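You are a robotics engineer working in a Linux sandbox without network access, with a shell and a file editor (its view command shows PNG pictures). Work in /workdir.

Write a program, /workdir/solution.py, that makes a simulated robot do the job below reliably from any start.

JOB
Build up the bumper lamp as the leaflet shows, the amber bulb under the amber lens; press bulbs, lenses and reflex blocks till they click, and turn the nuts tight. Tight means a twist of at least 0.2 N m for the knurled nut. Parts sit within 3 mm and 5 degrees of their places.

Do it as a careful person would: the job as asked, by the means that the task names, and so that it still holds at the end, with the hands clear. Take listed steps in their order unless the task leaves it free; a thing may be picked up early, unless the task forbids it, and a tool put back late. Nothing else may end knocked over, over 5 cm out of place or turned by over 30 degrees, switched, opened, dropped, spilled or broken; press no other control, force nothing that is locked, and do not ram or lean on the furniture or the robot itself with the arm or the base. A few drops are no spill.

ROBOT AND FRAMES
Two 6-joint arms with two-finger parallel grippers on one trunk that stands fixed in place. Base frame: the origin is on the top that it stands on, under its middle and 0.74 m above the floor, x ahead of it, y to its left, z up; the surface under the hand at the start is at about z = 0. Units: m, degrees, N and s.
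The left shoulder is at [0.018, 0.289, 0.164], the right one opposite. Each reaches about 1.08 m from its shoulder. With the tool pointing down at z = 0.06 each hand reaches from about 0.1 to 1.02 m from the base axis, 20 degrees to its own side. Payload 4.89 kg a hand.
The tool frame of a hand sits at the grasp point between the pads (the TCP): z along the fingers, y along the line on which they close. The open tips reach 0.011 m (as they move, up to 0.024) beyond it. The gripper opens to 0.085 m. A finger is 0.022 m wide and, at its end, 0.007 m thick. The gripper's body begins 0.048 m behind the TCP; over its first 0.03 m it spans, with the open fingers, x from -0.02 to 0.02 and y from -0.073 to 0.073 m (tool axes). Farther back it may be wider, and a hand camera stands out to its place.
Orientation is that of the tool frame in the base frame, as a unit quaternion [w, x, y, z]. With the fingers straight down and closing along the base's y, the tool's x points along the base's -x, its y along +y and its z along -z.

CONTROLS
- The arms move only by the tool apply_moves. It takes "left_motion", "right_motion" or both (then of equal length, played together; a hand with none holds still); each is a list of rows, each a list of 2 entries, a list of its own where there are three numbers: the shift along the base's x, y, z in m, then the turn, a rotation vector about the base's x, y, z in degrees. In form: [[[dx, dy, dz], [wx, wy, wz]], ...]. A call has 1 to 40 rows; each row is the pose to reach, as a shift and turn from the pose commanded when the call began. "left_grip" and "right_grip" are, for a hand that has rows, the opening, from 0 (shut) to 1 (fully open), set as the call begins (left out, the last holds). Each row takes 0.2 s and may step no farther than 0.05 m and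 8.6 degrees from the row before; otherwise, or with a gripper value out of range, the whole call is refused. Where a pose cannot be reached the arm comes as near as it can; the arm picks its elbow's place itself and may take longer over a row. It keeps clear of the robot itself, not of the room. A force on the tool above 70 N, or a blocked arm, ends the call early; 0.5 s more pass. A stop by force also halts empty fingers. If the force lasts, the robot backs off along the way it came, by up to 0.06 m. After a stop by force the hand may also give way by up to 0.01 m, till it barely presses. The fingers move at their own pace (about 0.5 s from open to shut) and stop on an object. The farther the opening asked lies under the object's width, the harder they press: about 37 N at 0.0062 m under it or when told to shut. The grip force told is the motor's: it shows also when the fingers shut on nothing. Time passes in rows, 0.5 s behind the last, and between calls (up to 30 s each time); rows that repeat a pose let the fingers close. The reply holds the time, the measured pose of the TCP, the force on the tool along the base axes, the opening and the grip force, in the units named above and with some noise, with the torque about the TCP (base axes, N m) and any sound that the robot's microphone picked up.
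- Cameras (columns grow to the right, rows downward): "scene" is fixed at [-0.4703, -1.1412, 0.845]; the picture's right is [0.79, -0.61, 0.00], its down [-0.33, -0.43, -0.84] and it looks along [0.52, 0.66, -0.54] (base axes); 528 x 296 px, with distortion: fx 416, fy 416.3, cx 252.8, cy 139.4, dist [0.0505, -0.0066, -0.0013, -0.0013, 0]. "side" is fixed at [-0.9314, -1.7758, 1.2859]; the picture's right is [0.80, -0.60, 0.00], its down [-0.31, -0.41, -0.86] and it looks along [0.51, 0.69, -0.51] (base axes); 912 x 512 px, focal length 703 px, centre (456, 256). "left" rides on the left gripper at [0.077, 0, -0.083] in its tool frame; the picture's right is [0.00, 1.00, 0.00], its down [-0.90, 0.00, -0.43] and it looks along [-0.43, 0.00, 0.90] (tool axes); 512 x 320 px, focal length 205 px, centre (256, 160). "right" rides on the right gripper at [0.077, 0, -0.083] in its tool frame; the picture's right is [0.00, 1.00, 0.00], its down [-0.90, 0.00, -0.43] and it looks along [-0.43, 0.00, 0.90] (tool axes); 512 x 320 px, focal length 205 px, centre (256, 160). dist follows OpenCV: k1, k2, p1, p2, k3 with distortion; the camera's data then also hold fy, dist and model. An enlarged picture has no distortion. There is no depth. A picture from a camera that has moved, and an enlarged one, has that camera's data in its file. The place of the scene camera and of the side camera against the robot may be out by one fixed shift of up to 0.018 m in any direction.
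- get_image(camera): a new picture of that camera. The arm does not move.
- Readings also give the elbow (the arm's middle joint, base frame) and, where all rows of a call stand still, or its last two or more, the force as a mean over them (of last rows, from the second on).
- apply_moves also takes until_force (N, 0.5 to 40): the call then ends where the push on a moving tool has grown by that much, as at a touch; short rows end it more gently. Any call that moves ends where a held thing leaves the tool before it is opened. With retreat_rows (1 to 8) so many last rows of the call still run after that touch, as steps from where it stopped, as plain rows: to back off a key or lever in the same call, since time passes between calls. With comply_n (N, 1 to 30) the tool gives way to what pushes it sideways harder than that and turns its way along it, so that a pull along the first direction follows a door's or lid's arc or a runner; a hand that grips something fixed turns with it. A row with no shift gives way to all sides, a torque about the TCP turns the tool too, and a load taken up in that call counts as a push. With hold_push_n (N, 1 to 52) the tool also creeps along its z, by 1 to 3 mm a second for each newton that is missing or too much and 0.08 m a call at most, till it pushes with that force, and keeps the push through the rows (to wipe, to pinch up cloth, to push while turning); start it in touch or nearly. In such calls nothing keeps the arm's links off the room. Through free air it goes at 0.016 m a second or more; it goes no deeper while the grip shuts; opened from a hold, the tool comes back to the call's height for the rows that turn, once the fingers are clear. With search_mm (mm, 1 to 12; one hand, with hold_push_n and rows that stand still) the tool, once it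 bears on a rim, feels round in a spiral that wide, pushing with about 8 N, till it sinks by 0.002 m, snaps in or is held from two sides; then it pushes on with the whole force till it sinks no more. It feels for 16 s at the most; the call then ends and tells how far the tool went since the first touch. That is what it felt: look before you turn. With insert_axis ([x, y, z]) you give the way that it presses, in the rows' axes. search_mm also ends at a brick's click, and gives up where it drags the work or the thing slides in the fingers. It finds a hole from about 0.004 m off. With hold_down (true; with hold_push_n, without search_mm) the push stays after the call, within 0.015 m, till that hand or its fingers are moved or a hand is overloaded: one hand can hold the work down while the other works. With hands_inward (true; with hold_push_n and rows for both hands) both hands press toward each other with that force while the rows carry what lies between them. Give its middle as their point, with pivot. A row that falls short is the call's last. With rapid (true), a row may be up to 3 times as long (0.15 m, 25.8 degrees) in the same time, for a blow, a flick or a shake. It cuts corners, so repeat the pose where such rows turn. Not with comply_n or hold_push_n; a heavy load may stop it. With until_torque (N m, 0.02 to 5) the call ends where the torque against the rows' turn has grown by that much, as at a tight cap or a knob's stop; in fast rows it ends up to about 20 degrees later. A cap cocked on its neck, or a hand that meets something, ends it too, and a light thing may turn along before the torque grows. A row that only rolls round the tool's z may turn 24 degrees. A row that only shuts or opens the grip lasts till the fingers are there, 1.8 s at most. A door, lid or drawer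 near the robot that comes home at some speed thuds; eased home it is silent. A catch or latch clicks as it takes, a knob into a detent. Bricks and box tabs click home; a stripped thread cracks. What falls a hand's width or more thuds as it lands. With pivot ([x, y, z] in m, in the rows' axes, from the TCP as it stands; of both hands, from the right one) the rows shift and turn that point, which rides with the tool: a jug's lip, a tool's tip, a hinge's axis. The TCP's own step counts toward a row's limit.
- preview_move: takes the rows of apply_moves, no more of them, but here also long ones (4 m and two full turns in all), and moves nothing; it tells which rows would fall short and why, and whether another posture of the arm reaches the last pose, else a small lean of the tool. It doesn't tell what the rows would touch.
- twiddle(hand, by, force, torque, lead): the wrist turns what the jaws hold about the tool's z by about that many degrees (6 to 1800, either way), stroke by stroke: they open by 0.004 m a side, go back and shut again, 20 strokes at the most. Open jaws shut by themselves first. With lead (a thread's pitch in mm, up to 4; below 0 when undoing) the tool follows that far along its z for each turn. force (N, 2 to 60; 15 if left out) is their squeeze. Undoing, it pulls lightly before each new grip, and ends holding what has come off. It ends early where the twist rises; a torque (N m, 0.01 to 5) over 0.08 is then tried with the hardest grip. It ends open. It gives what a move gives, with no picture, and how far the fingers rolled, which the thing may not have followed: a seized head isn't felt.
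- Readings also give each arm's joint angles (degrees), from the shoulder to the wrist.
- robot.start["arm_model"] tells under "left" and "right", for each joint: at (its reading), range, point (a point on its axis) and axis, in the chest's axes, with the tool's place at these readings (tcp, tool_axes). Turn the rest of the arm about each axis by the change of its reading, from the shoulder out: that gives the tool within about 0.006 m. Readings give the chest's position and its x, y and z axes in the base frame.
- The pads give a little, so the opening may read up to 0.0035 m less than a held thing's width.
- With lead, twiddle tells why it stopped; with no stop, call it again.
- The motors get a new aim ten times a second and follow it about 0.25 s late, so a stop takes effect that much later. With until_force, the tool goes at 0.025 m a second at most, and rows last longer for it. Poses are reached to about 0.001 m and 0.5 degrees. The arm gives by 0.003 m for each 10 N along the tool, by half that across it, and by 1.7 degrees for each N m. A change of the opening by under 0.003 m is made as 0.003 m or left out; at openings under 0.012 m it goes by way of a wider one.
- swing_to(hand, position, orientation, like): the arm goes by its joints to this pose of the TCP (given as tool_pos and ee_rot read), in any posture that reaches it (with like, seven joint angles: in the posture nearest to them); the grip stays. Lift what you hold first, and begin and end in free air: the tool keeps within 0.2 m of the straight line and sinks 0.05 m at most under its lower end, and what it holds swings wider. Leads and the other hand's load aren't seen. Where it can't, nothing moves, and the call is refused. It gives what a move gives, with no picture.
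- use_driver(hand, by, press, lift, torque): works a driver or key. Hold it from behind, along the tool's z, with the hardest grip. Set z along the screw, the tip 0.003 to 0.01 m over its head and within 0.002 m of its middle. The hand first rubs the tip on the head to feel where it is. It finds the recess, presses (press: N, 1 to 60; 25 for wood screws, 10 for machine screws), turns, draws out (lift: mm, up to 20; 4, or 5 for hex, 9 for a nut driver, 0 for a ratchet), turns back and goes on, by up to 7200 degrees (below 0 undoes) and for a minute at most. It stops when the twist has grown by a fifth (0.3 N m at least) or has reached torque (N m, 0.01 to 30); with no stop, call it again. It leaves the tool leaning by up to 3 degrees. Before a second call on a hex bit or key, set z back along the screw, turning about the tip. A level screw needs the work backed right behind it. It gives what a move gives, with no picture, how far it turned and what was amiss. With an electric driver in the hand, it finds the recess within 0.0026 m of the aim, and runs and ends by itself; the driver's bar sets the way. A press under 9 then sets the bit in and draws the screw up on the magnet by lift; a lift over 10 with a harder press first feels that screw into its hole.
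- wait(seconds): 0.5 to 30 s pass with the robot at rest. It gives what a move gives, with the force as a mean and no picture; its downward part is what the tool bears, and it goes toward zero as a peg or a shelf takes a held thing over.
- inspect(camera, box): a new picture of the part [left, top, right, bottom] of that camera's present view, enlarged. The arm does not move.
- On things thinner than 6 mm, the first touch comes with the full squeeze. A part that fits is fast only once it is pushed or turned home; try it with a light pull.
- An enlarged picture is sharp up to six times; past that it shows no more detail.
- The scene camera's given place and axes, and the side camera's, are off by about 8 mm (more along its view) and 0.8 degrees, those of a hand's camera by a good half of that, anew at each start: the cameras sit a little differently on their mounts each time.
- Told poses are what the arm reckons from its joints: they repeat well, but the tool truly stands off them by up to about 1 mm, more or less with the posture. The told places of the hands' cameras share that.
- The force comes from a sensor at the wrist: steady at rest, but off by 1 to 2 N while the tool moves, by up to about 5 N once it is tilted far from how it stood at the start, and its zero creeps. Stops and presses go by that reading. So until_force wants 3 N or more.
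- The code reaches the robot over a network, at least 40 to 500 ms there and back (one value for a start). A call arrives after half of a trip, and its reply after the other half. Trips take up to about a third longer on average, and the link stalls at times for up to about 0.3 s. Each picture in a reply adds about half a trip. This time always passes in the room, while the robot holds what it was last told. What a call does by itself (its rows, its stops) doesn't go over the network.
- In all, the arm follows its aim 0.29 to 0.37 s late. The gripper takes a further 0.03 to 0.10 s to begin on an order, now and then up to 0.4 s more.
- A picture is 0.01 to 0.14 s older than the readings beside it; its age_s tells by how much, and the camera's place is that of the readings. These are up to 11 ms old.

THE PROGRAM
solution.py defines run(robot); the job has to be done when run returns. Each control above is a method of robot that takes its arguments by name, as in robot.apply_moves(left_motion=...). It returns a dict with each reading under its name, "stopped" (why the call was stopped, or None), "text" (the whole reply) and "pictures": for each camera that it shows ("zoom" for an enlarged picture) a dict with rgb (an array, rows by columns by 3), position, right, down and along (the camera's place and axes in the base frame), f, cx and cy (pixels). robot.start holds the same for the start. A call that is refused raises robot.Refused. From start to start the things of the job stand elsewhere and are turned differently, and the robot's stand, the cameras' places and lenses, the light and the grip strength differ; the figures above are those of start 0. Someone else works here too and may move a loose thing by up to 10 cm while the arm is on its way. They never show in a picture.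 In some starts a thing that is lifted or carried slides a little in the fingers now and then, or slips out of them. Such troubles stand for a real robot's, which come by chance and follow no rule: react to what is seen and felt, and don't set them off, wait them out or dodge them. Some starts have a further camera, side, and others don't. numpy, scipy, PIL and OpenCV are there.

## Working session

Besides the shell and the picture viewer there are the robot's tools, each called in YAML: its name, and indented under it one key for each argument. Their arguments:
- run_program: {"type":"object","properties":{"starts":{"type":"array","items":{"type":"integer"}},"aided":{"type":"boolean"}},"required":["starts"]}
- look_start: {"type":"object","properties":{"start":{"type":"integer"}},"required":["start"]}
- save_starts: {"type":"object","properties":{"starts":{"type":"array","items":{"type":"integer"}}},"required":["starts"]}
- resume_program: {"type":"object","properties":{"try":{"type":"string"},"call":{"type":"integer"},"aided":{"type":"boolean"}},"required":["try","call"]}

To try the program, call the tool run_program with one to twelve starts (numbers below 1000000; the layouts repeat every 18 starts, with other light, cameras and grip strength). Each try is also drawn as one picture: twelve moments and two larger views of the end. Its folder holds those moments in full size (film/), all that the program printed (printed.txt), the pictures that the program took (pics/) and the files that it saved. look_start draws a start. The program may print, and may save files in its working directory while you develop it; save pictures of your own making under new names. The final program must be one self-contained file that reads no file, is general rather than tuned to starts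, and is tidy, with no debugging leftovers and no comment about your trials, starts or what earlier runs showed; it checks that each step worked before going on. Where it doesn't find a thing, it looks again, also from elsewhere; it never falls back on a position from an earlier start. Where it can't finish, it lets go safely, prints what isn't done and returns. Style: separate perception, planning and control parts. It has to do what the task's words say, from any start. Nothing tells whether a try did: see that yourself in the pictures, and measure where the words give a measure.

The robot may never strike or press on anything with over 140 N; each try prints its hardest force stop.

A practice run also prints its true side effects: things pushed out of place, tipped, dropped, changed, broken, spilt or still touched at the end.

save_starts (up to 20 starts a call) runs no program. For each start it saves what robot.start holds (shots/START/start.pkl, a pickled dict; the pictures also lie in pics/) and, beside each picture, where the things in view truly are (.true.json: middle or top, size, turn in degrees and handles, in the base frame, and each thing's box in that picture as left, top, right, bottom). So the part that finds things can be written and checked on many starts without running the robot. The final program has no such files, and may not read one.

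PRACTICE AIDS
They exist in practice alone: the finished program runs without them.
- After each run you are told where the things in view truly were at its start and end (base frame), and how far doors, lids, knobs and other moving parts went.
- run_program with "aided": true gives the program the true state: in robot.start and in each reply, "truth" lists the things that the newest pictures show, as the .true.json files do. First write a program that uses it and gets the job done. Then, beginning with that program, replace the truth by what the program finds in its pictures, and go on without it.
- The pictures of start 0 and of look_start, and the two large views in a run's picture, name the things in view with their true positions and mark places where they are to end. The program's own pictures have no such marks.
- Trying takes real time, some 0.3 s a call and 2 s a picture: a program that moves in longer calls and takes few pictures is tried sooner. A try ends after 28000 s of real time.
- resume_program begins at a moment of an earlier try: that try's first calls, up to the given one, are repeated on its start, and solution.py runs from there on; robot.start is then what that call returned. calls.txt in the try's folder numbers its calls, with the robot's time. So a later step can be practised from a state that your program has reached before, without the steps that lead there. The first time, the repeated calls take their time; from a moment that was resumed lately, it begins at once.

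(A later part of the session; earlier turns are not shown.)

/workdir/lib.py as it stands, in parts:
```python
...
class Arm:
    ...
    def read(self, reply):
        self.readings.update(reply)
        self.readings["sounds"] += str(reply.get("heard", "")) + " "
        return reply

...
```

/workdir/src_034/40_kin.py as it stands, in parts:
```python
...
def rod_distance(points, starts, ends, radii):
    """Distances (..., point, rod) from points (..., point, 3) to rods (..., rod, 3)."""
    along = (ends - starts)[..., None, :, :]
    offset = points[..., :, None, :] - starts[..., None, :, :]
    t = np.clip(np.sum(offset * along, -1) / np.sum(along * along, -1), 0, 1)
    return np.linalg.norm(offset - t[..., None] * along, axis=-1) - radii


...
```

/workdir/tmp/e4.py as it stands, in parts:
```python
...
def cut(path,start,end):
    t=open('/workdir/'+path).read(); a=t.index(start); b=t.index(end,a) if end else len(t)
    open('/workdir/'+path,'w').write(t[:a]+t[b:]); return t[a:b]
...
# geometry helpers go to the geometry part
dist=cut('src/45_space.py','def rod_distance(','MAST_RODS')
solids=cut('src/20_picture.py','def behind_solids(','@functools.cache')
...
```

```bash
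cd /workdir && cat src/80_work.py src/90_job.py; cat exp/common.py exp/drop.py
```

```text
FIRM_SQUEEZE = 0.0065
NUT_TORQUE, THREAD_PITCH, THREAD_TURNS = 0.32, 1.0, 6


class Worker:
    """Takes parts, carries them and makes them fast."""

    def __init__(self, rig, scout):
        self.rig, self.world, self.scout, self.planner = rig, rig.world, scout, Planner(rig)
        self.held = None  # the arm, the thing and the grasp
        self.clicks_before = 0

    def bring(self, seat, by_bench=False):
        """Brings a part of the seat's kind into the seat, by way of the bench where it has to be taken anew."""
        for _ in range(40):
            thing, leg = self.choose(seat, by_bench)
            note("leg", thing.kind.name, leg and (leg.arm.hand, leg.final, leg.cost, leg.grasp.play, leg.grasp.tool, leg.place))
            try:
                if leg is None and self.held:
                    self.put_away()
                elif leg is None:
                    raise Lost(thing, "lies where no grasp was found for it")
                elif not self.held:
                    self.take(thing, leg)
                else:
                    self.deliver(leg, seat)
                    if leg.final:
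                        return thing
            except NoWay:
                note("no way")
                leg.arm.bar(withdrawn((leg.place if self.held else thing.pose) @ leg.grasp.tool, 0.003))
                continue
            if by_bench and not self.held and thing.kind is BEZEL:
                raise Lost(thing, "has to be measured from end to end")
            by_bench = by_bench and bool(self.held)
        raise Trouble(f"the {seat.kind.name} did not get to its seat")

    def choose(self, seat, by_bench):
        """The part that is easiest to bring, and the carry to begin with."""
        if self.held:
            arm, thing, grasp = self.held
            return thing, self.planner.best_leg(thing, seat, (arm, grasp), by_bench or thing.in_doubt)
        options = []
        for thing in sorted(self.world.loose(seat.kind), key=lambda t: np.linalg.norm(t.at - self.world.housing.at)):
            if thing.in_doubt:
                self.scout.find_top(thing)
            leg = self.planner.best_leg(thing, seat, by_bench=thing.in_doubt)
            if (leg and leg.final) or box_distance(thing.at, self.world.over_housing()) < 0:
                return thing, leg
            options.append((thing, leg))
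        return min(options, key=lambda option: option[1].cost if option[1] else np.inf)

    def take(self, thing, leg):
        """Looks at the part from just above it and grips it, unless it lies otherwise than planned for."""
        arm, planned = leg.arm, thing.pose @ leg.grasp.tool
        from_side = self.scout.side_pictures(thing, arm) if leg.final and thing.kind in BULBS else []
        self.rig.travel(arm, withdrawn(planned, HOVER), grip=leg.grasp.opening, onward=[planned])
        if arm.sees:
            self.scout.refit(thing, self.rig.picture(arm, thing.corners(0.01)), from_side)
        grasps = tight_grasps(thing) if leg.grasp.play == TIGHT_PLAY else grasps_for(thing)
        grasp = min(grasps, key=lambda g: np.dot(gap_between(thing.pose @ g.tool, planned), [1, 0.001]))
        target = thing.pose @ grasp.tool
        far, angle = gap_between(target, planned)
        if far > 0.7 * grasp.play or angle > 6:
            return
        arm.go(arm.aim_for(withdrawn(target, 0.035)))
        touched = arm.feel(target, 6, 0.005)
        note("down", touched, step_between(target, arm.tool))
        if touched and arm.tool[2, 3] > target[2, 3] + 0.003:
            arm.bar(arm.tool)
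            arm.go(withdrawn(arm.aim, HOVER))
            raise Lost(thing, "could not be reached: the fingers met something")
        arm.set_grip(max(0.0, grasp.width - FIRM_SQUEEZE))
        note("shut", arm.opening, grasp.width)
        if not arm.grips(grasp.width):
            arm.set_grip(grasp.opening)
            arm.go(withdrawn(arm.aim, HOVER))
            raise Lost(thing, "was not gripped as planned")
        self.held = arm, thing, dataclasses.replace(grasp, cost=0.0)
        arm.rise(HOVER)

    def check_hold(self):
        """Keeps track of the held part, and tells if it is no longer between the pads."""
        arm, thing, grasp = self.held
        thing.pose = arm.tool @ inverse(grasp.tool)
        if not arm.grips(grasp.width):
            self.held = None
            arm.set_grip(grasp.opening)
            arm.back_off(HOVER)
            raise Lost(thing, "slipped out of the fingers")

    def deliver(self, leg, seat):
        """Carries the held part to the leg's place and leaves it there."""
        arm, thing, grasp = self.held
        place, height = leg.place, HOVER
        if leg.final:
            place = self.rig.as_seen_by(arm, place)
            height = seat.poses(arm.housing)[0][2, 3] + FITTINGS[thing.kind].hover * MM - place[2, 3]
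        above = raised(place @ grasp.tool, height + SAG * leg.final)
        self.rig.travel(arm, above, load=load_balls(thing.kind, grasp), without=[thing])
        if leg.final:
            self.insert(place, height)
        else:
            self.look_in_hand()
            self.set_down(place)

    def look_in_hand(self):
        """Measures how the part sits between the pads. Tells whether it looks at all as it should."""
        self.check_hold()
        arm, thing, grasp = self.held
        if not arm.sees:
            return False
        picture = self.rig.picture(arm, thing.corners(0.01))
        fit = held_fit(thing.kind, thing.pose, picture)
        keep("held", [picture], kind=thing.kind.name, at=fit.pose, start=thing.pose, housing=arm.housing)
        note("in hand", fit.score, fit.seen, inverse(arm.tool) @ fit.pose @ grasp.tool)
        if fit.score > 0.5:
            thing.pose, grasp.tool = fit.pose, inverse(fit.pose) @ arm.tool
        return fit.score > 0.28

    def set_down(self, place):
        arm, thing, grasp = self.held
        target = place @ grasp.tool
        arm.go(arm.aim_for(raised(target, 0.04)))
        touched = arm.feel(raised(target, 0.008), 4, 0.005) or arm.feel(raised(target, -0.004), 4, 0.002)
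        note("set down", touched, step_between(target, arm.tool))
        self.check_hold()
        if arm.tool[2, 3] > target[2, 3] + 0.006:
            self.world.unclear.append(place[:3, 3])
            arm.rise(HOVER)
            raise Trouble("something lies where the part was to be set down")
        self.let_go(place, grasp.opening)

    def let_go(self, place, opening):
        arm, thing, _ = self.held
        self.held, thing.pose = None, place
        arm.set_grip(opening)
        arm.rise(HOVER)

    def put_away(self):
        """Leaves the held part on a free spot of the bench, or else on what is right under it."""
        arm, thing, grasp = self.held
        try:
            self.deliver(self.planner.leg_to_bench(arm, thing, grasp), None)
        except NoWay:
            self.check_hold()
            arm.feel(raised(arm.tool, -thing.at[2]), 4, 0.003)
            self.let_go(arm.tool @ inverse(grasp.tool), grasp.opening)

    def insert(self, place, hover):
        """Lowers the held part into its seat; where it catches, looks again and then feels for the way in."""
        arm, thing, grasp = self.held
        self.clicks_before = self.rig.clicks()
        for attempt in range(4):
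            if not self.look_in_hand():
                break
            if not self.planner.fits_there(arm, thing, place, grasp):
                raise NoWay(f"the hand has no room at the seat as it now holds the {thing.kind.name}")
            target = place @ grasp.tool
            is_in = self.lower(target, hover, feeling=attempt > 0)
            self.check_hold()
            if is_in:
                if thing.kind is not NUT:
                    self.let_go(thing.pose, min(grasp.opening, grasp.width + 0.008))
                return
            arm.back_off(target[2, 3] + hover - arm.tool[2, 3])
        thing.top_known = False
        raise Stuck(f"the {thing.kind.name} would not go into its seat")

    def lower(self, target, hover, feeling):
        """One try at bringing the tool straight down to its target with the held part. Tells whether it got there."""
        arm, fitting = self.held[0], FITTINGS[self.held[1].kind]
        entry = hover - (fitting.hover - fitting.entry) * MM

        def short():
            return (arm.tool[2, 3] - target[2, 3]) / MM

        arm.go(arm.aim_for(raised(target, hover)))
        if hover - entry > 0.02 and arm.feel(raised(target, entry), fitting.push, 0.005):
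            note("caught", step_between(target, arm.tool))
            return False
        arm.go(arm.aim_for(raised(target, entry)))
        for force in (fitting.push, 1.7 * fitting.push):
            arm.feel(raised(target, -0.002), force, 0.001)
            note("pushed", step_between(target, arm.tool), arm.force)
            if short() < 0.7 * fitting.slack:
                return True
        if feeling and short() > fitting.slack:
            arm.play([arm.aim] * 2, hold_push_n=fitting.push + 2, search_mm=3, insert_axis=[0, 0, -1])
            note("searched", step_between(target, arm.tool))
        return short() < fitting.slack

    def fasten(self, thing, seat):
        """Makes a part that was brought to its seat fast there, and makes sure of it."""
        thing.pose = min(seat.poses(self.world.housing.pose), key=lambda home: gap_between(home, thing.pose)[1])
        if thing.kind is NUT:
            self.screw_down()
        elif not FITTINGS[thing.kind].clicks:
            self.scout.check_seat(thing)
        elif not self.press(thing, self.clicks_before + 1):
            raise Lost(thing, "did not click")
        thing.fitted = True

    def screw_down(self):
        """Turns the held nut down its stud till it is tight. If it binds before it is down, it is begun anew."""
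        (arm, thing, _), self.held = self.held, None
        start, turns = arm.tool[:3, 3], 0.0
        for _ in range(14):
            reply = arm.twiddle(by=900, force=15, torque=NUT_TORQUE, lead=THREAD_PITCH)
            note("twiddle", reply["stopped"], reply["fingers rolled"], arm.tool)
            turns += abs(reply["fingers rolled"]) / 360
            if "torque asked for" in str(reply["stopped"]):
                if turns > THREAD_TURNS - 2:
                    return arm.rise(HOVER)
                arm.twiddle(by=-360 * turns - 90, force=30, lead=-THREAD_PITCH)
                turns = 0.0
            if turns > 2 * THREAD_TURNS:
                break
            arm.go(arm.aim_for(pose(arm.tool[:3, :3], start - min(turns, THREAD_TURNS) * THREAD_PITCH * MM * Z)))
        arm.rise(HOVER)
        raise Lost(thing, "did not run down its stud till tight")

    def press(self, thing, clicks):
        """Presses on a part's top with the shut fingertips, harder and harder, till there are that many clicks."""
        arm, tool = self.reach_top(thing)
        self.scout.check_seat(thing)
        arm.go(arm.aim_for(raised(tool, 0.014)))
        arm.feel(raised(tool, -0.004), 4, 0.0015)
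        note("touch", step_between(tool, arm.tool))
        if -0.003 < arm.tool[2, 3] - tool[2, 3] < 0.0045:
            for force in (25, 40):
                if self.rig.clicks() < clicks:
                    arm.feel(raised(tool, -0.02), force, 0.001)
                    note("press", force, step_between(tool, arm.tool), self.rig.clicks() - clicks)
            if self.rig.clicks() < clicks:
                arm.play([arm.aim] * 15, hold_push_n=52)
                note("press", 52, step_between(tool, arm.tool), self.rig.clicks() - clicks)
        arm.back_off(HOVER)
        return self.rig.clicks() >= clicks

    def reach_top(self, thing):
        """Takes shut fingers to above a part in its seat. Returns the arm and the pose at which they touch it."""
        for arm, tool in self.planner.top_touches(thing):
            tool = self.rig.as_seen_by(arm, tool)
            try:
                self.rig.travel(arm, raised(tool, 0.04), grip=0.0)
                return arm, tool
            except NoWay:
                continue
        raise NoWay(f"the {thing.kind.name} cannot be reached from above")

    def press_loosened(self):
        """If a part has been heard to pop out, presses the fitted ones again until it is back in."""
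        pressed = [thing for thing in self.world.things if thing.fitted and FITTINGS[thing.kind].clicks]
        for thing in sorted(pressed, key=lambda thing: np.linalg.norm(thing.at - self.rig.working.tool[:3, 3])):
            if self.rig.clicks() < len(pressed) and self.planner.top_touches(thing):
                self.press(thing, len(pressed))
        if self.rig.clicks() < len(pressed):
            raise Trouble("a part has popped out and could not be pressed in again")


# ======================================================================================
# The job
# ======================================================================================

def seats_in_order(bay_colours):
    """The leaflet's steps: reflectors, bulbs, lenses, reflex blocks, bezel, nuts."""
    bays = list(zip(BAYS, bay_colours))
    return ([Seat(REFLECTOR, x) for x in BAYS]
            + [Seat(AMBER_BULB if colour == "amber" else CLEAR_BULB, x) for x, colour in bays]
            + [Seat(LENSES[colour], x) for x, colour in bays]
            + [Seat(BLOCK, x) for x in END_BAYS] + [Seat(BEZEL, 0)] + [Seat(NUT, x) for x in STUDS])


class Job:
    def __init__(self, rig):
        self.rig, self.world, self.scout = rig, rig.world, Scout(rig)
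        self.worker = Worker(rig, self.scout)

    def begin(self):
        for arm in self.rig.arms:
            arm.rise(max(0.0, 0.35 - arm.tool[2, 3]))
        self.scout.explore()

    def fill(self, seat):
        """Fits a part into the seat, mending what goes wrong on the way."""
        trouble = None
        for arm in self.rig.arms:
            arm.barred.clear()
        for _ in range(12):
            if sum(len(arm.bumps) for arm in self.rig.arms) > 2:
                raise Trouble("the arms keep meeting things that were not seen")
            try:
                if self.worker.held:
                    self.worker.check_hold()
                if isinstance(trouble, Lost):
                    self.scout.find_again(trouble.thing)
                if not self.world.loose(seat.kind):
                    self.scout.search_bench(seat.kind)
                    self.scout.search_changes(seat.kind, seat.poses(self.world.housing.pose)[0][:3, 3])
                if not self.world.loose(seat.kind):
                    break
                return self.worker.fasten(self.worker.bring(seat, isinstance(trouble, Stuck)), seat)
            except Trouble as latest:
                print(f"While fitting the {seat.kind.name}: {latest}.")
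                note("TROUBLE", latest)
                trouble = latest
        found = self.world.loose(seat.kind)
        raise Trouble(f"the {seat.kind.name} could not be {'fitted' if found else 'found'}")

    def finish(self):
        """Empties the hands and takes them away from the work."""
        steps = [self.worker.put_away] if self.worker.held else []
        arms = sorted(self.rig.arms, key=lambda arm: arm is not self.rig.working)
        for step in steps + [functools.partial(self.rig.stand_aside, arm) for arm in arms]:
            try:
                step()
            except Trouble as trouble:
                print(f"While clearing the hands: {trouble}.")


def run(robot):
    job, seats = Job(Rig(robot, World())), None
    try:
        job.begin()
        seats = seats_in_order(job.world.bay_colours)
        while seats:
            job.fill(seats[0])
            seats.pop(0)
            job.worker.press_loosened()
        print("The lamp is built up.")
    except Exception as trouble:  # whatever it is, the hands are still to be emptied and cleared
        left = "everything" if seats is None else ", ".join(seat.kind.name for seat in seats)
        print(f"Stopped: {trouble}. Not fitted: {left or 'nothing'}.")
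    job.finish()
import pickle, time, os
KEPT=[]
T0=time.time()
def dump(obj,name):
    pickle.dump(obj,open(name,'wb'))
def pd(p):
    d=dict(p.__dict__)
    return {k:d[k] for k in('rgb','told','pose','f','centre','hand','tool','opening','rods','size')}
def keep(name,pictures,**extra):
    for p in pictures: KEPT.append(dict(pd(p),name=name,call=CALLS[0],truth=TRUTH[0],**extra))
LOG=open('log.txt','w'); REPLIES=open('replies.txt','w')
CALLS=[0]; TRUTH=[None]
def _fmt(x):
    if isinstance(x,np.ndarray):
        if x.shape==(4,4): x=to_step(x)
        if x.shape==(6,): return '['+' '.join('%.1f'%v for v in x*[1e3,1e3,1e3,1,1,1])+']'
        return '['+' '.join('%.4g'%v for v in x.ravel())+']'
    if isinstance(x,(tuple,list)): return '('+' '.join(_fmt(v) for v in x)+')'
    if isinstance(x,(float,np.floating)): return '%.4g'%x
    return str(x)
def note(*a):
    LOG.write('%4.0f #%d '%(time.time()-T0,CALLS[0])+' '.join(_fmt(x) for x in a)+'\n'); LOG.flush()
class Spy:
    def __init__(self,robot,start=None):
        self._r=robot; self.start=start or robot.start; self.Refused=robot.Refused; self.last=None
    def __getattr__(self,name):
        f=getattr(self._r,name)
        def g(**k):
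            CALLS[0]+=1
            REPLIES.write('#%d %s %s\n'%(CALLS[0],name,{a:(len(b) if a.endswith('motion') else b) for a,b in k.items()}))
            r=f(**k)
            if r.get('truth'): TRUTH[0]=r['truth']
            if name not in('inspect','get_image'): REPLIES.write('   '+r['text'].replace('\n',' | ')+'\n')
            REPLIES.flush(); return r
        return g
KINDS={k.name:k for k in list(KIT)+[BEZEL,HOUSING,LEAFLET]+list(PROPS)}
def save_state(rig,tag=None):
    st=rig.robot.start
    dump(dict(call=CALLS[0],things=[dict(t.__dict__,kind=t.kind.name) for t in rig.world.things],
      arms=[{k:getattr(a,k) for k in('camera_fix','housing','aim','grip')} for a in rig.arms],
      colours=rig.world.bay_colours,readings={k:v for k,v in rig.readings.items() if k not in('pictures','truth')},
      start={'arm_model':st['arm_model'],'chest position':st['chest position'],'pictures':{h:{'f':st['pictures'][h]['f'],'rgb':st['pictures'][h]['rgb'][::16,::16]} for h in HANDS}}),'state_%d.pkl'%CALLS[0])
    note('STATE',tag)
def load_state(robot,path):
    s=pickle.load(open(path,'rb')); CALLS[0]=s['call']
    start={**s['readings'],**{k:v for k,v in robot.start.items() if k!='pictures'},**s['start']}
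    for h in HANDS: start['pictures'][h].setdefault('rgb',np.full((4,4,3),100))
    world=World(); world.unexplored=[]; world.bay_colours=s.get('colours',['white','red','amber'])
    world.things=[Thing(**dict(t,kind=KINDS[t['kind']])) for t in s['things']]; world.housing=world.things[0]
    rig=Rig(Spy(robot,start),world)
    for a,d in zip(rig.arms,s['arms']): a.__dict__.update(d)
    return rig
_run,_fill,_begin=run,Job.fill,Job.begin
def _fill2(self,seat):
    note('=====',seat.kind.name,seat.x); _fill(self,seat); save_state(self.rig)
def _begin2(self):
    _begin(self); save_state(self.rig)
Job.fill,Job.begin=_fill2,_begin2
def carry_on(rig):
    job=Job(rig); w=rig.world
    for seat in seats_in_order(w.bay_colours)[sum(t.fitted for t in w.things):]: job.fill(seat)
    job.finish()
def run(robot):
    try: _run(Spy(robot)); note('END')
    finally: dump(KEPT,'kept.pkl')
def true_near(at):
    tr=TRUTH[0]
    if not tr: return None
    ts=tr['things'] if isinstance(tr,dict) else tr
    t=min(ts,key=lambda t:np.linalg.norm(np.array(t['centre'])-at))
    return t['name'],(at-t['centre'])*1000,t.get('yaw'),t.get('tilt')
_add=World.add
def _add2(self,thing):
    note('ADD',thing.kind.name,thing.pose,thing.pose[2,:3],true_near(thing.at)); _add(self,thing)
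World.add=_add2
import random
RNG=random.Random(); DROPS={}
P_DROP,MAX_DROPS=0.9,1
_deliver=Worker.deliver
def _deliver2(self,leg,seat):
    arm,thing,grasp=self.held
    key=seat and (seat.kind.name,seat.x)
    if not(seat and leg.final and DROPS.get(key,0)<MAX_DROPS and RNG.random()<P_DROP and thing.kind is not BEZEL): return _deliver(self,leg,seat)
    DROPS[key]=DROPS.get(key,0)+1
    def follow(poses,grip=None):
        del arm.follow
        k=max(1,len(poses)-RNG.choice([0,0,1,1,2,3]))
        arm.follow(poses[:k],grip)
        arm.go(shift(RNG.gauss(0,.008),RNG.gauss(0,.008),0.003)@arm.aim)
        note('DROP',thing.kind.name,arm.tool@inverse(grasp.tool))
        arm.set_grip(grasp.width+0.008)
        raise Trouble('let go on purpose')
    arm.follow=follow
    try: return _deliver(self,leg,seat)
    finally: arm.__dict__.pop('follow',None)
Worker.deliver=_deliver2
```

```bash
cd /workdir && diff -r src src_034 && python3 - <<'EOF'
t=open('tmp/e4.py').read()
t=t.replace("dist=cut('src/45_space.py','def rod_distance(','MAST_RODS')","dist=cut('src/40_kin.py','\\n\\ndef rod_distance(',None).lstrip('\\n')+'\\n\\n'")
open('tmp/e4.py','w').write(t)
EOF
cd tmp && python3 e4.py; cd .. && python3 build.py lib && cat src/15_hand.py && head -20 src/20_picture.py && head -14 src/40_kin.py && head -12 src/45_space.py && head -12 src/50_world.py && head -14 src/65_rig.py
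```

```text
# ======================================================================================
# Models of the hand, its camera and the mast between the arms
# ======================================================================================

FULL_OPENING = 0.085
PAD_HALF_WIDTH = 0.011
WIDE_SIZE = np.array([512, 320])
CAMERA_MOUNT = pose(Rotation.from_euler("xyz", [-25.5, 0, 90], degrees=True).as_matrix(), [0.0768, 0, -0.0836])
MAST_RODS = (np.array([[0, 0, 0.0], [0, 0, 0.1], [-0.075, 0, 0.085]]),
             np.array([[0, 0, 0.03], [-0.2, 0, 1.0], [0.055, 0, 0.085]]), np.array([0.055, 0.026, 0.036]))


def fingertip(opening):
    """How far the fingertips stand beyond the TCP; the fingers swing on links as they close."""
    return np.sqrt(0.0575 ** 2 - (opening / 2 - 0.0055) ** 2) - 0.033


def hand_balls(opening):
    """Balls (x, y, z, radius) in the tool frame that make up the gripper and its camera."""
    tip, half = fingertip(opening), opening / 2
    balls = []
    for side in (-1, 1):
        for x, back in itertools.product((-0.0075, 0, 0.0075), np.linspace(0.0035, 0.036, 6)):
            balls.append([x, side * (half + 0.0037), tip - back, 0.0037])
        knuckle = np.array([half + 0.008, tip - 0.044])
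        corner = np.array([half + 0.026, tip - 0.050])
        driver = np.array([0.063, -0.068 - 0.24 * opening])
        for a, b, x in ((knuckle, np.array([0.013, -0.077]), 0.012), (corner, driver, 0.007)):
            for t, s in itertools.product(np.linspace(0, 1, 4), (-1, 1)):
                y, z = a + t * (b - a)
                balls.append([s * x, side * y, z, 0.0085])
    balls += [[0, y, z, 0.021] for y in (-0.02, 0, 0.02) for z in (-0.069, -0.09)]
    balls += [[0, 0, z, 0.04] for z in (-0.12, -0.145)]
    balls += [[0.084, 0, -0.1, 0.021], [0.06, 0, -0.113, 0.012]]
    balls += [[-0.044, y, z, 0.017] for y in (-0.008, 0.008) for z in (-0.096, -0.112)]
    return np.array(balls)


@functools.cache
def finger_solids(opening):
    """The gripper as convex pieces in the tool frame, for an opening in millimetres."""
    tip, half, hand = fingertip(opening * MM) / MM, opening / 2, Shape()
    for side in (-1, 1):
        hand.solid(corners([11, 3.8, 20], [0, side * (half + 3.8), tip - 20]))
        hand.solid(np.r_[corners([19.5, 9, 7], [0, side * (half + 6), tip - 46]),
                         corners([14, 8, 8], [0, side * (half + 26), tip - 50]),
                         corners([19.5, 30, 8], [0, side * 36, -85])])
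    return hand.solid(corners([20, 40, 30], [0, 0, -78])).solids


def hand_rods(tool):
    """A generous outline of a gripper, for the other arm to avoid."""
    starts = carry(tool, [[0, 0, -0.14], [0, -0.05, -0.05], [0, -0.035, 0], [-0.04, 0, -0.1]])
    ends = carry(tool, [[0, 0, -0.07], [0, 0.05, -0.05], [0, 0.035, 0], [0.085, 0, -0.1]])
    return starts, ends, np.array([0.042, 0.035, 0.028, 0.028])


# ======================================================================================
# Perception: pictures
# ======================================================================================

def is_blank(rgb):
    """Whether most of a picture is washed out or black."""
    return np.mean((rgb.min(axis=2) > 245) | (rgb.max(axis=2) < 8)) > 0.5


class View:
    """What a hand's camera can see from one posture of the robot."""

    def __init__(self, camera, focal, tool, opening, rods):
        self.pose, self.f, self.tool, self.opening, self.rods = camera, focal, tool, opening, rods
        self.size, self.centre = WIDE_SIZE, WIDE_SIZE / 2 - 0.5

    @property
    def eye(self):


# ======================================================================================
# Planning: the arms and what is in their way
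# ======================================================================================

class Chain:
    """Kinematics of one arm. The right arm is the mirror image of the left one."""

    SHOULDER_SIDE, ELBOW_SIDE, WRIST_SIDE = 0.138, 0.007, 0.134
    UPPER, FORE, WRIST, TOOL = 0.425, 0.392, 0.1, 0.242

    def __init__(self, model, chest):
        self.base = np.add(model["point"][0], chest)


FREE_GAP = 0.012


class Space:
    """Where one arm may go while the other stands still."""

    def __init__(self, chain, other_chain, other_joints, boxes, barred):
        self.chain, self.boxes, self.barred = chain, list(boxes), barred
        starts, ends, radii = other_chain.rods(other_joints)
        hand = hand_rods(other_chain.tool(other_joints)[0])


# ======================================================================================
# Planning: what is known of the work station
# ======================================================================================

class World:
    """What is known of the work station."""

    def __init__(self):
        self.things = []
        self.housing, self.bay_colours = None, []


def viewpoint(point, distance, yaw, pitch):
    """The tool pose whose camera sees a point from that far, looking along yaw and pitch from straight down."""
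    tool = tool_at([0, 0, 0], yaw, 17.5 - pitch)
    camera = tool @ CAMERA_MOUNT @ turn(X, 8)
    return shift(point - distance * camera[:3, 2] - camera[:3, 3]) @ tool


class Rig:
    """Both arms and the ways to move and look with them. One arm works while the other waits aside."""

    def __init__(self, robot, world):
        self.robot, self.world, self.readings = robot, world, dict(robot.start, sounds="")
```

```bash
cd /workdir && cat > tmp/lint.py <<'EOF'
import ast,sys,builtins,re,symtable,collections
p=sys.argv[1] if len(sys.argv)>1 else '/workdir/tmp/final.py'
src=open(p).read(); lines=src.split('\n'); tree=ast.parse(src)
for i,l in enumerate(lines,1):
    if len(l)>120: print('long',i,len(l),l.strip()[:70])
    if l!=l.rstrip(): print('trail',i)
for m in re.finditer(r'\n{4,}',src): print('blank run',src[:m.start()].count('\n'))
top=symtable.symtable(src,p,'exec')
defined={s.get_name() for s in top.get_symbols() if s.is_assigned() or s.is_imported() or s.is_namespace()}
used=collections.Counter(n.id for n in ast.walk(tree) if isinstance(n,ast.Name) and isinstance(n.ctx,ast.Load))
attrs=collections.Counter(n.attr for n in ast.walk(tree) if isinstance(n,ast.Attribute) and isinstance(n.ctx,ast.Load))
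for d in sorted(defined):
    if not used[d] and d!='run': print('unused global',d)
def walk(t):
    for s in t.get_symbols():
        if s.is_global() and s.is_referenced() and s.get_name() not in defined and not hasattr(builtins,s.get_name()): print('undefined',s.get_name(),t.get_name())
    for c in t.get_children(): walk(c)
walk(top)
for n in ast.walk(tree):
    if isinstance(n,ast.ClassDef):
        for b in n.body:
            if isinstance(b,ast.FunctionDef) and not b.name.startswith('__') and not attrs[b.name]: print('unused method',n.name,b.name)
            if isinstance(b,ast.AnnAssign) and not attrs[b.target.id]: print('unused field',n.name,b.target.id)
    if isinstance(n,ast.Attribute) and isinstance(n.ctx,ast.Store) and not attrs[n.attr]: print('unused attr',n.attr,n.lineno)
    if isinstance(n,ast.FunctionDef):
        loads={m.id for m in ast.walk(n) if isinstance(m,ast.Name) and isinstance(m.ctx,ast.Load)}
        stores={m.id for m in ast.walk(n) if isinstance(m,ast.Name) and isinstance(m.ctx,ast.Store)}|{a.arg for a in n.args.args}
        for s in stores-loads-{'_'}: print('unused local',n.name,s,n.lineno)
        for s in stores&defined: print('shadow',n.name,s)
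        if n.end_lineno-n.lineno>42: print('long func',n.name,n.end_lineno-n.lineno)
print(len(lines),'lines')
EOF
python3 tmp/lint.py
```

```text
long 697 122 slopes = hue_apart((profile[:, 2:] - profile[:, :-2]) / 2, profile[:, 
long 779 122 slopes = [hue_apart(slope, image, image.mean(axis=2, keepdims=True)) f
long 974 121 return gap_between(thing.pose, rest)[1] < (8 if thing.kind in BULBS el
long 997 121 return fit_edges(kind.shape, shift(place) @ rest, pictures, [0.004, 0.
long 1681 122 leg = len(chosen) and self._best_leg(thing, seat, [grasps[g] for g in 
long 1709 123 return Leg(self.rig.arms[a], starts[g], places[p], p < seat_count, tot
long 2223 123 fit = fit_edges(thing.kind.shape.in_any_light(), home, [picture], [0.0
unused global to_step
shadow level_grid x
shadow tool_at yaw
shadow housing x
shadow hand_balls x
shadow edge_points run
shadow camera_fix housing
shadow camera_fix yaw
shadow strip_colours housing
shadow strip_colours x
shadow recognise yaw
shadow fallen_bezel yaw
shadow fallen_bezel pitch
shadow face_points x
shadow bulb_grasps slant
shadow nut_grasps slant
shadow bezel_grasps x
shadow grasps_for x
shadow grasps_for slant
unused method Arm force
shadow viewpoint yaw
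shadow viewpoint pitch
shadow seats_in_order x
shadow likely_poses yaw
shadow find yaw
shadow _frames x
shadow _frames pitch
shadow tool x
shadow joints x
shadow joints pitch
shadow poses housing
shadow poses yaw
shadow goals housing
shadow spots housing
shadow stops yaw
shadow mirrored x
shadow mirrored yaw
shadow tool x
shadow calibrate housing
shadow get_in_sight yaw
shadow get_in_sight pitch
shadow find_top yaw
shadow find_top pitch
shadow side_pictures pitch
shadow refit yaw
unused local set_down thing 2347
unused attr grip 1727
unused attr grip 1779
unused attr grip 1848
2554 lines
```

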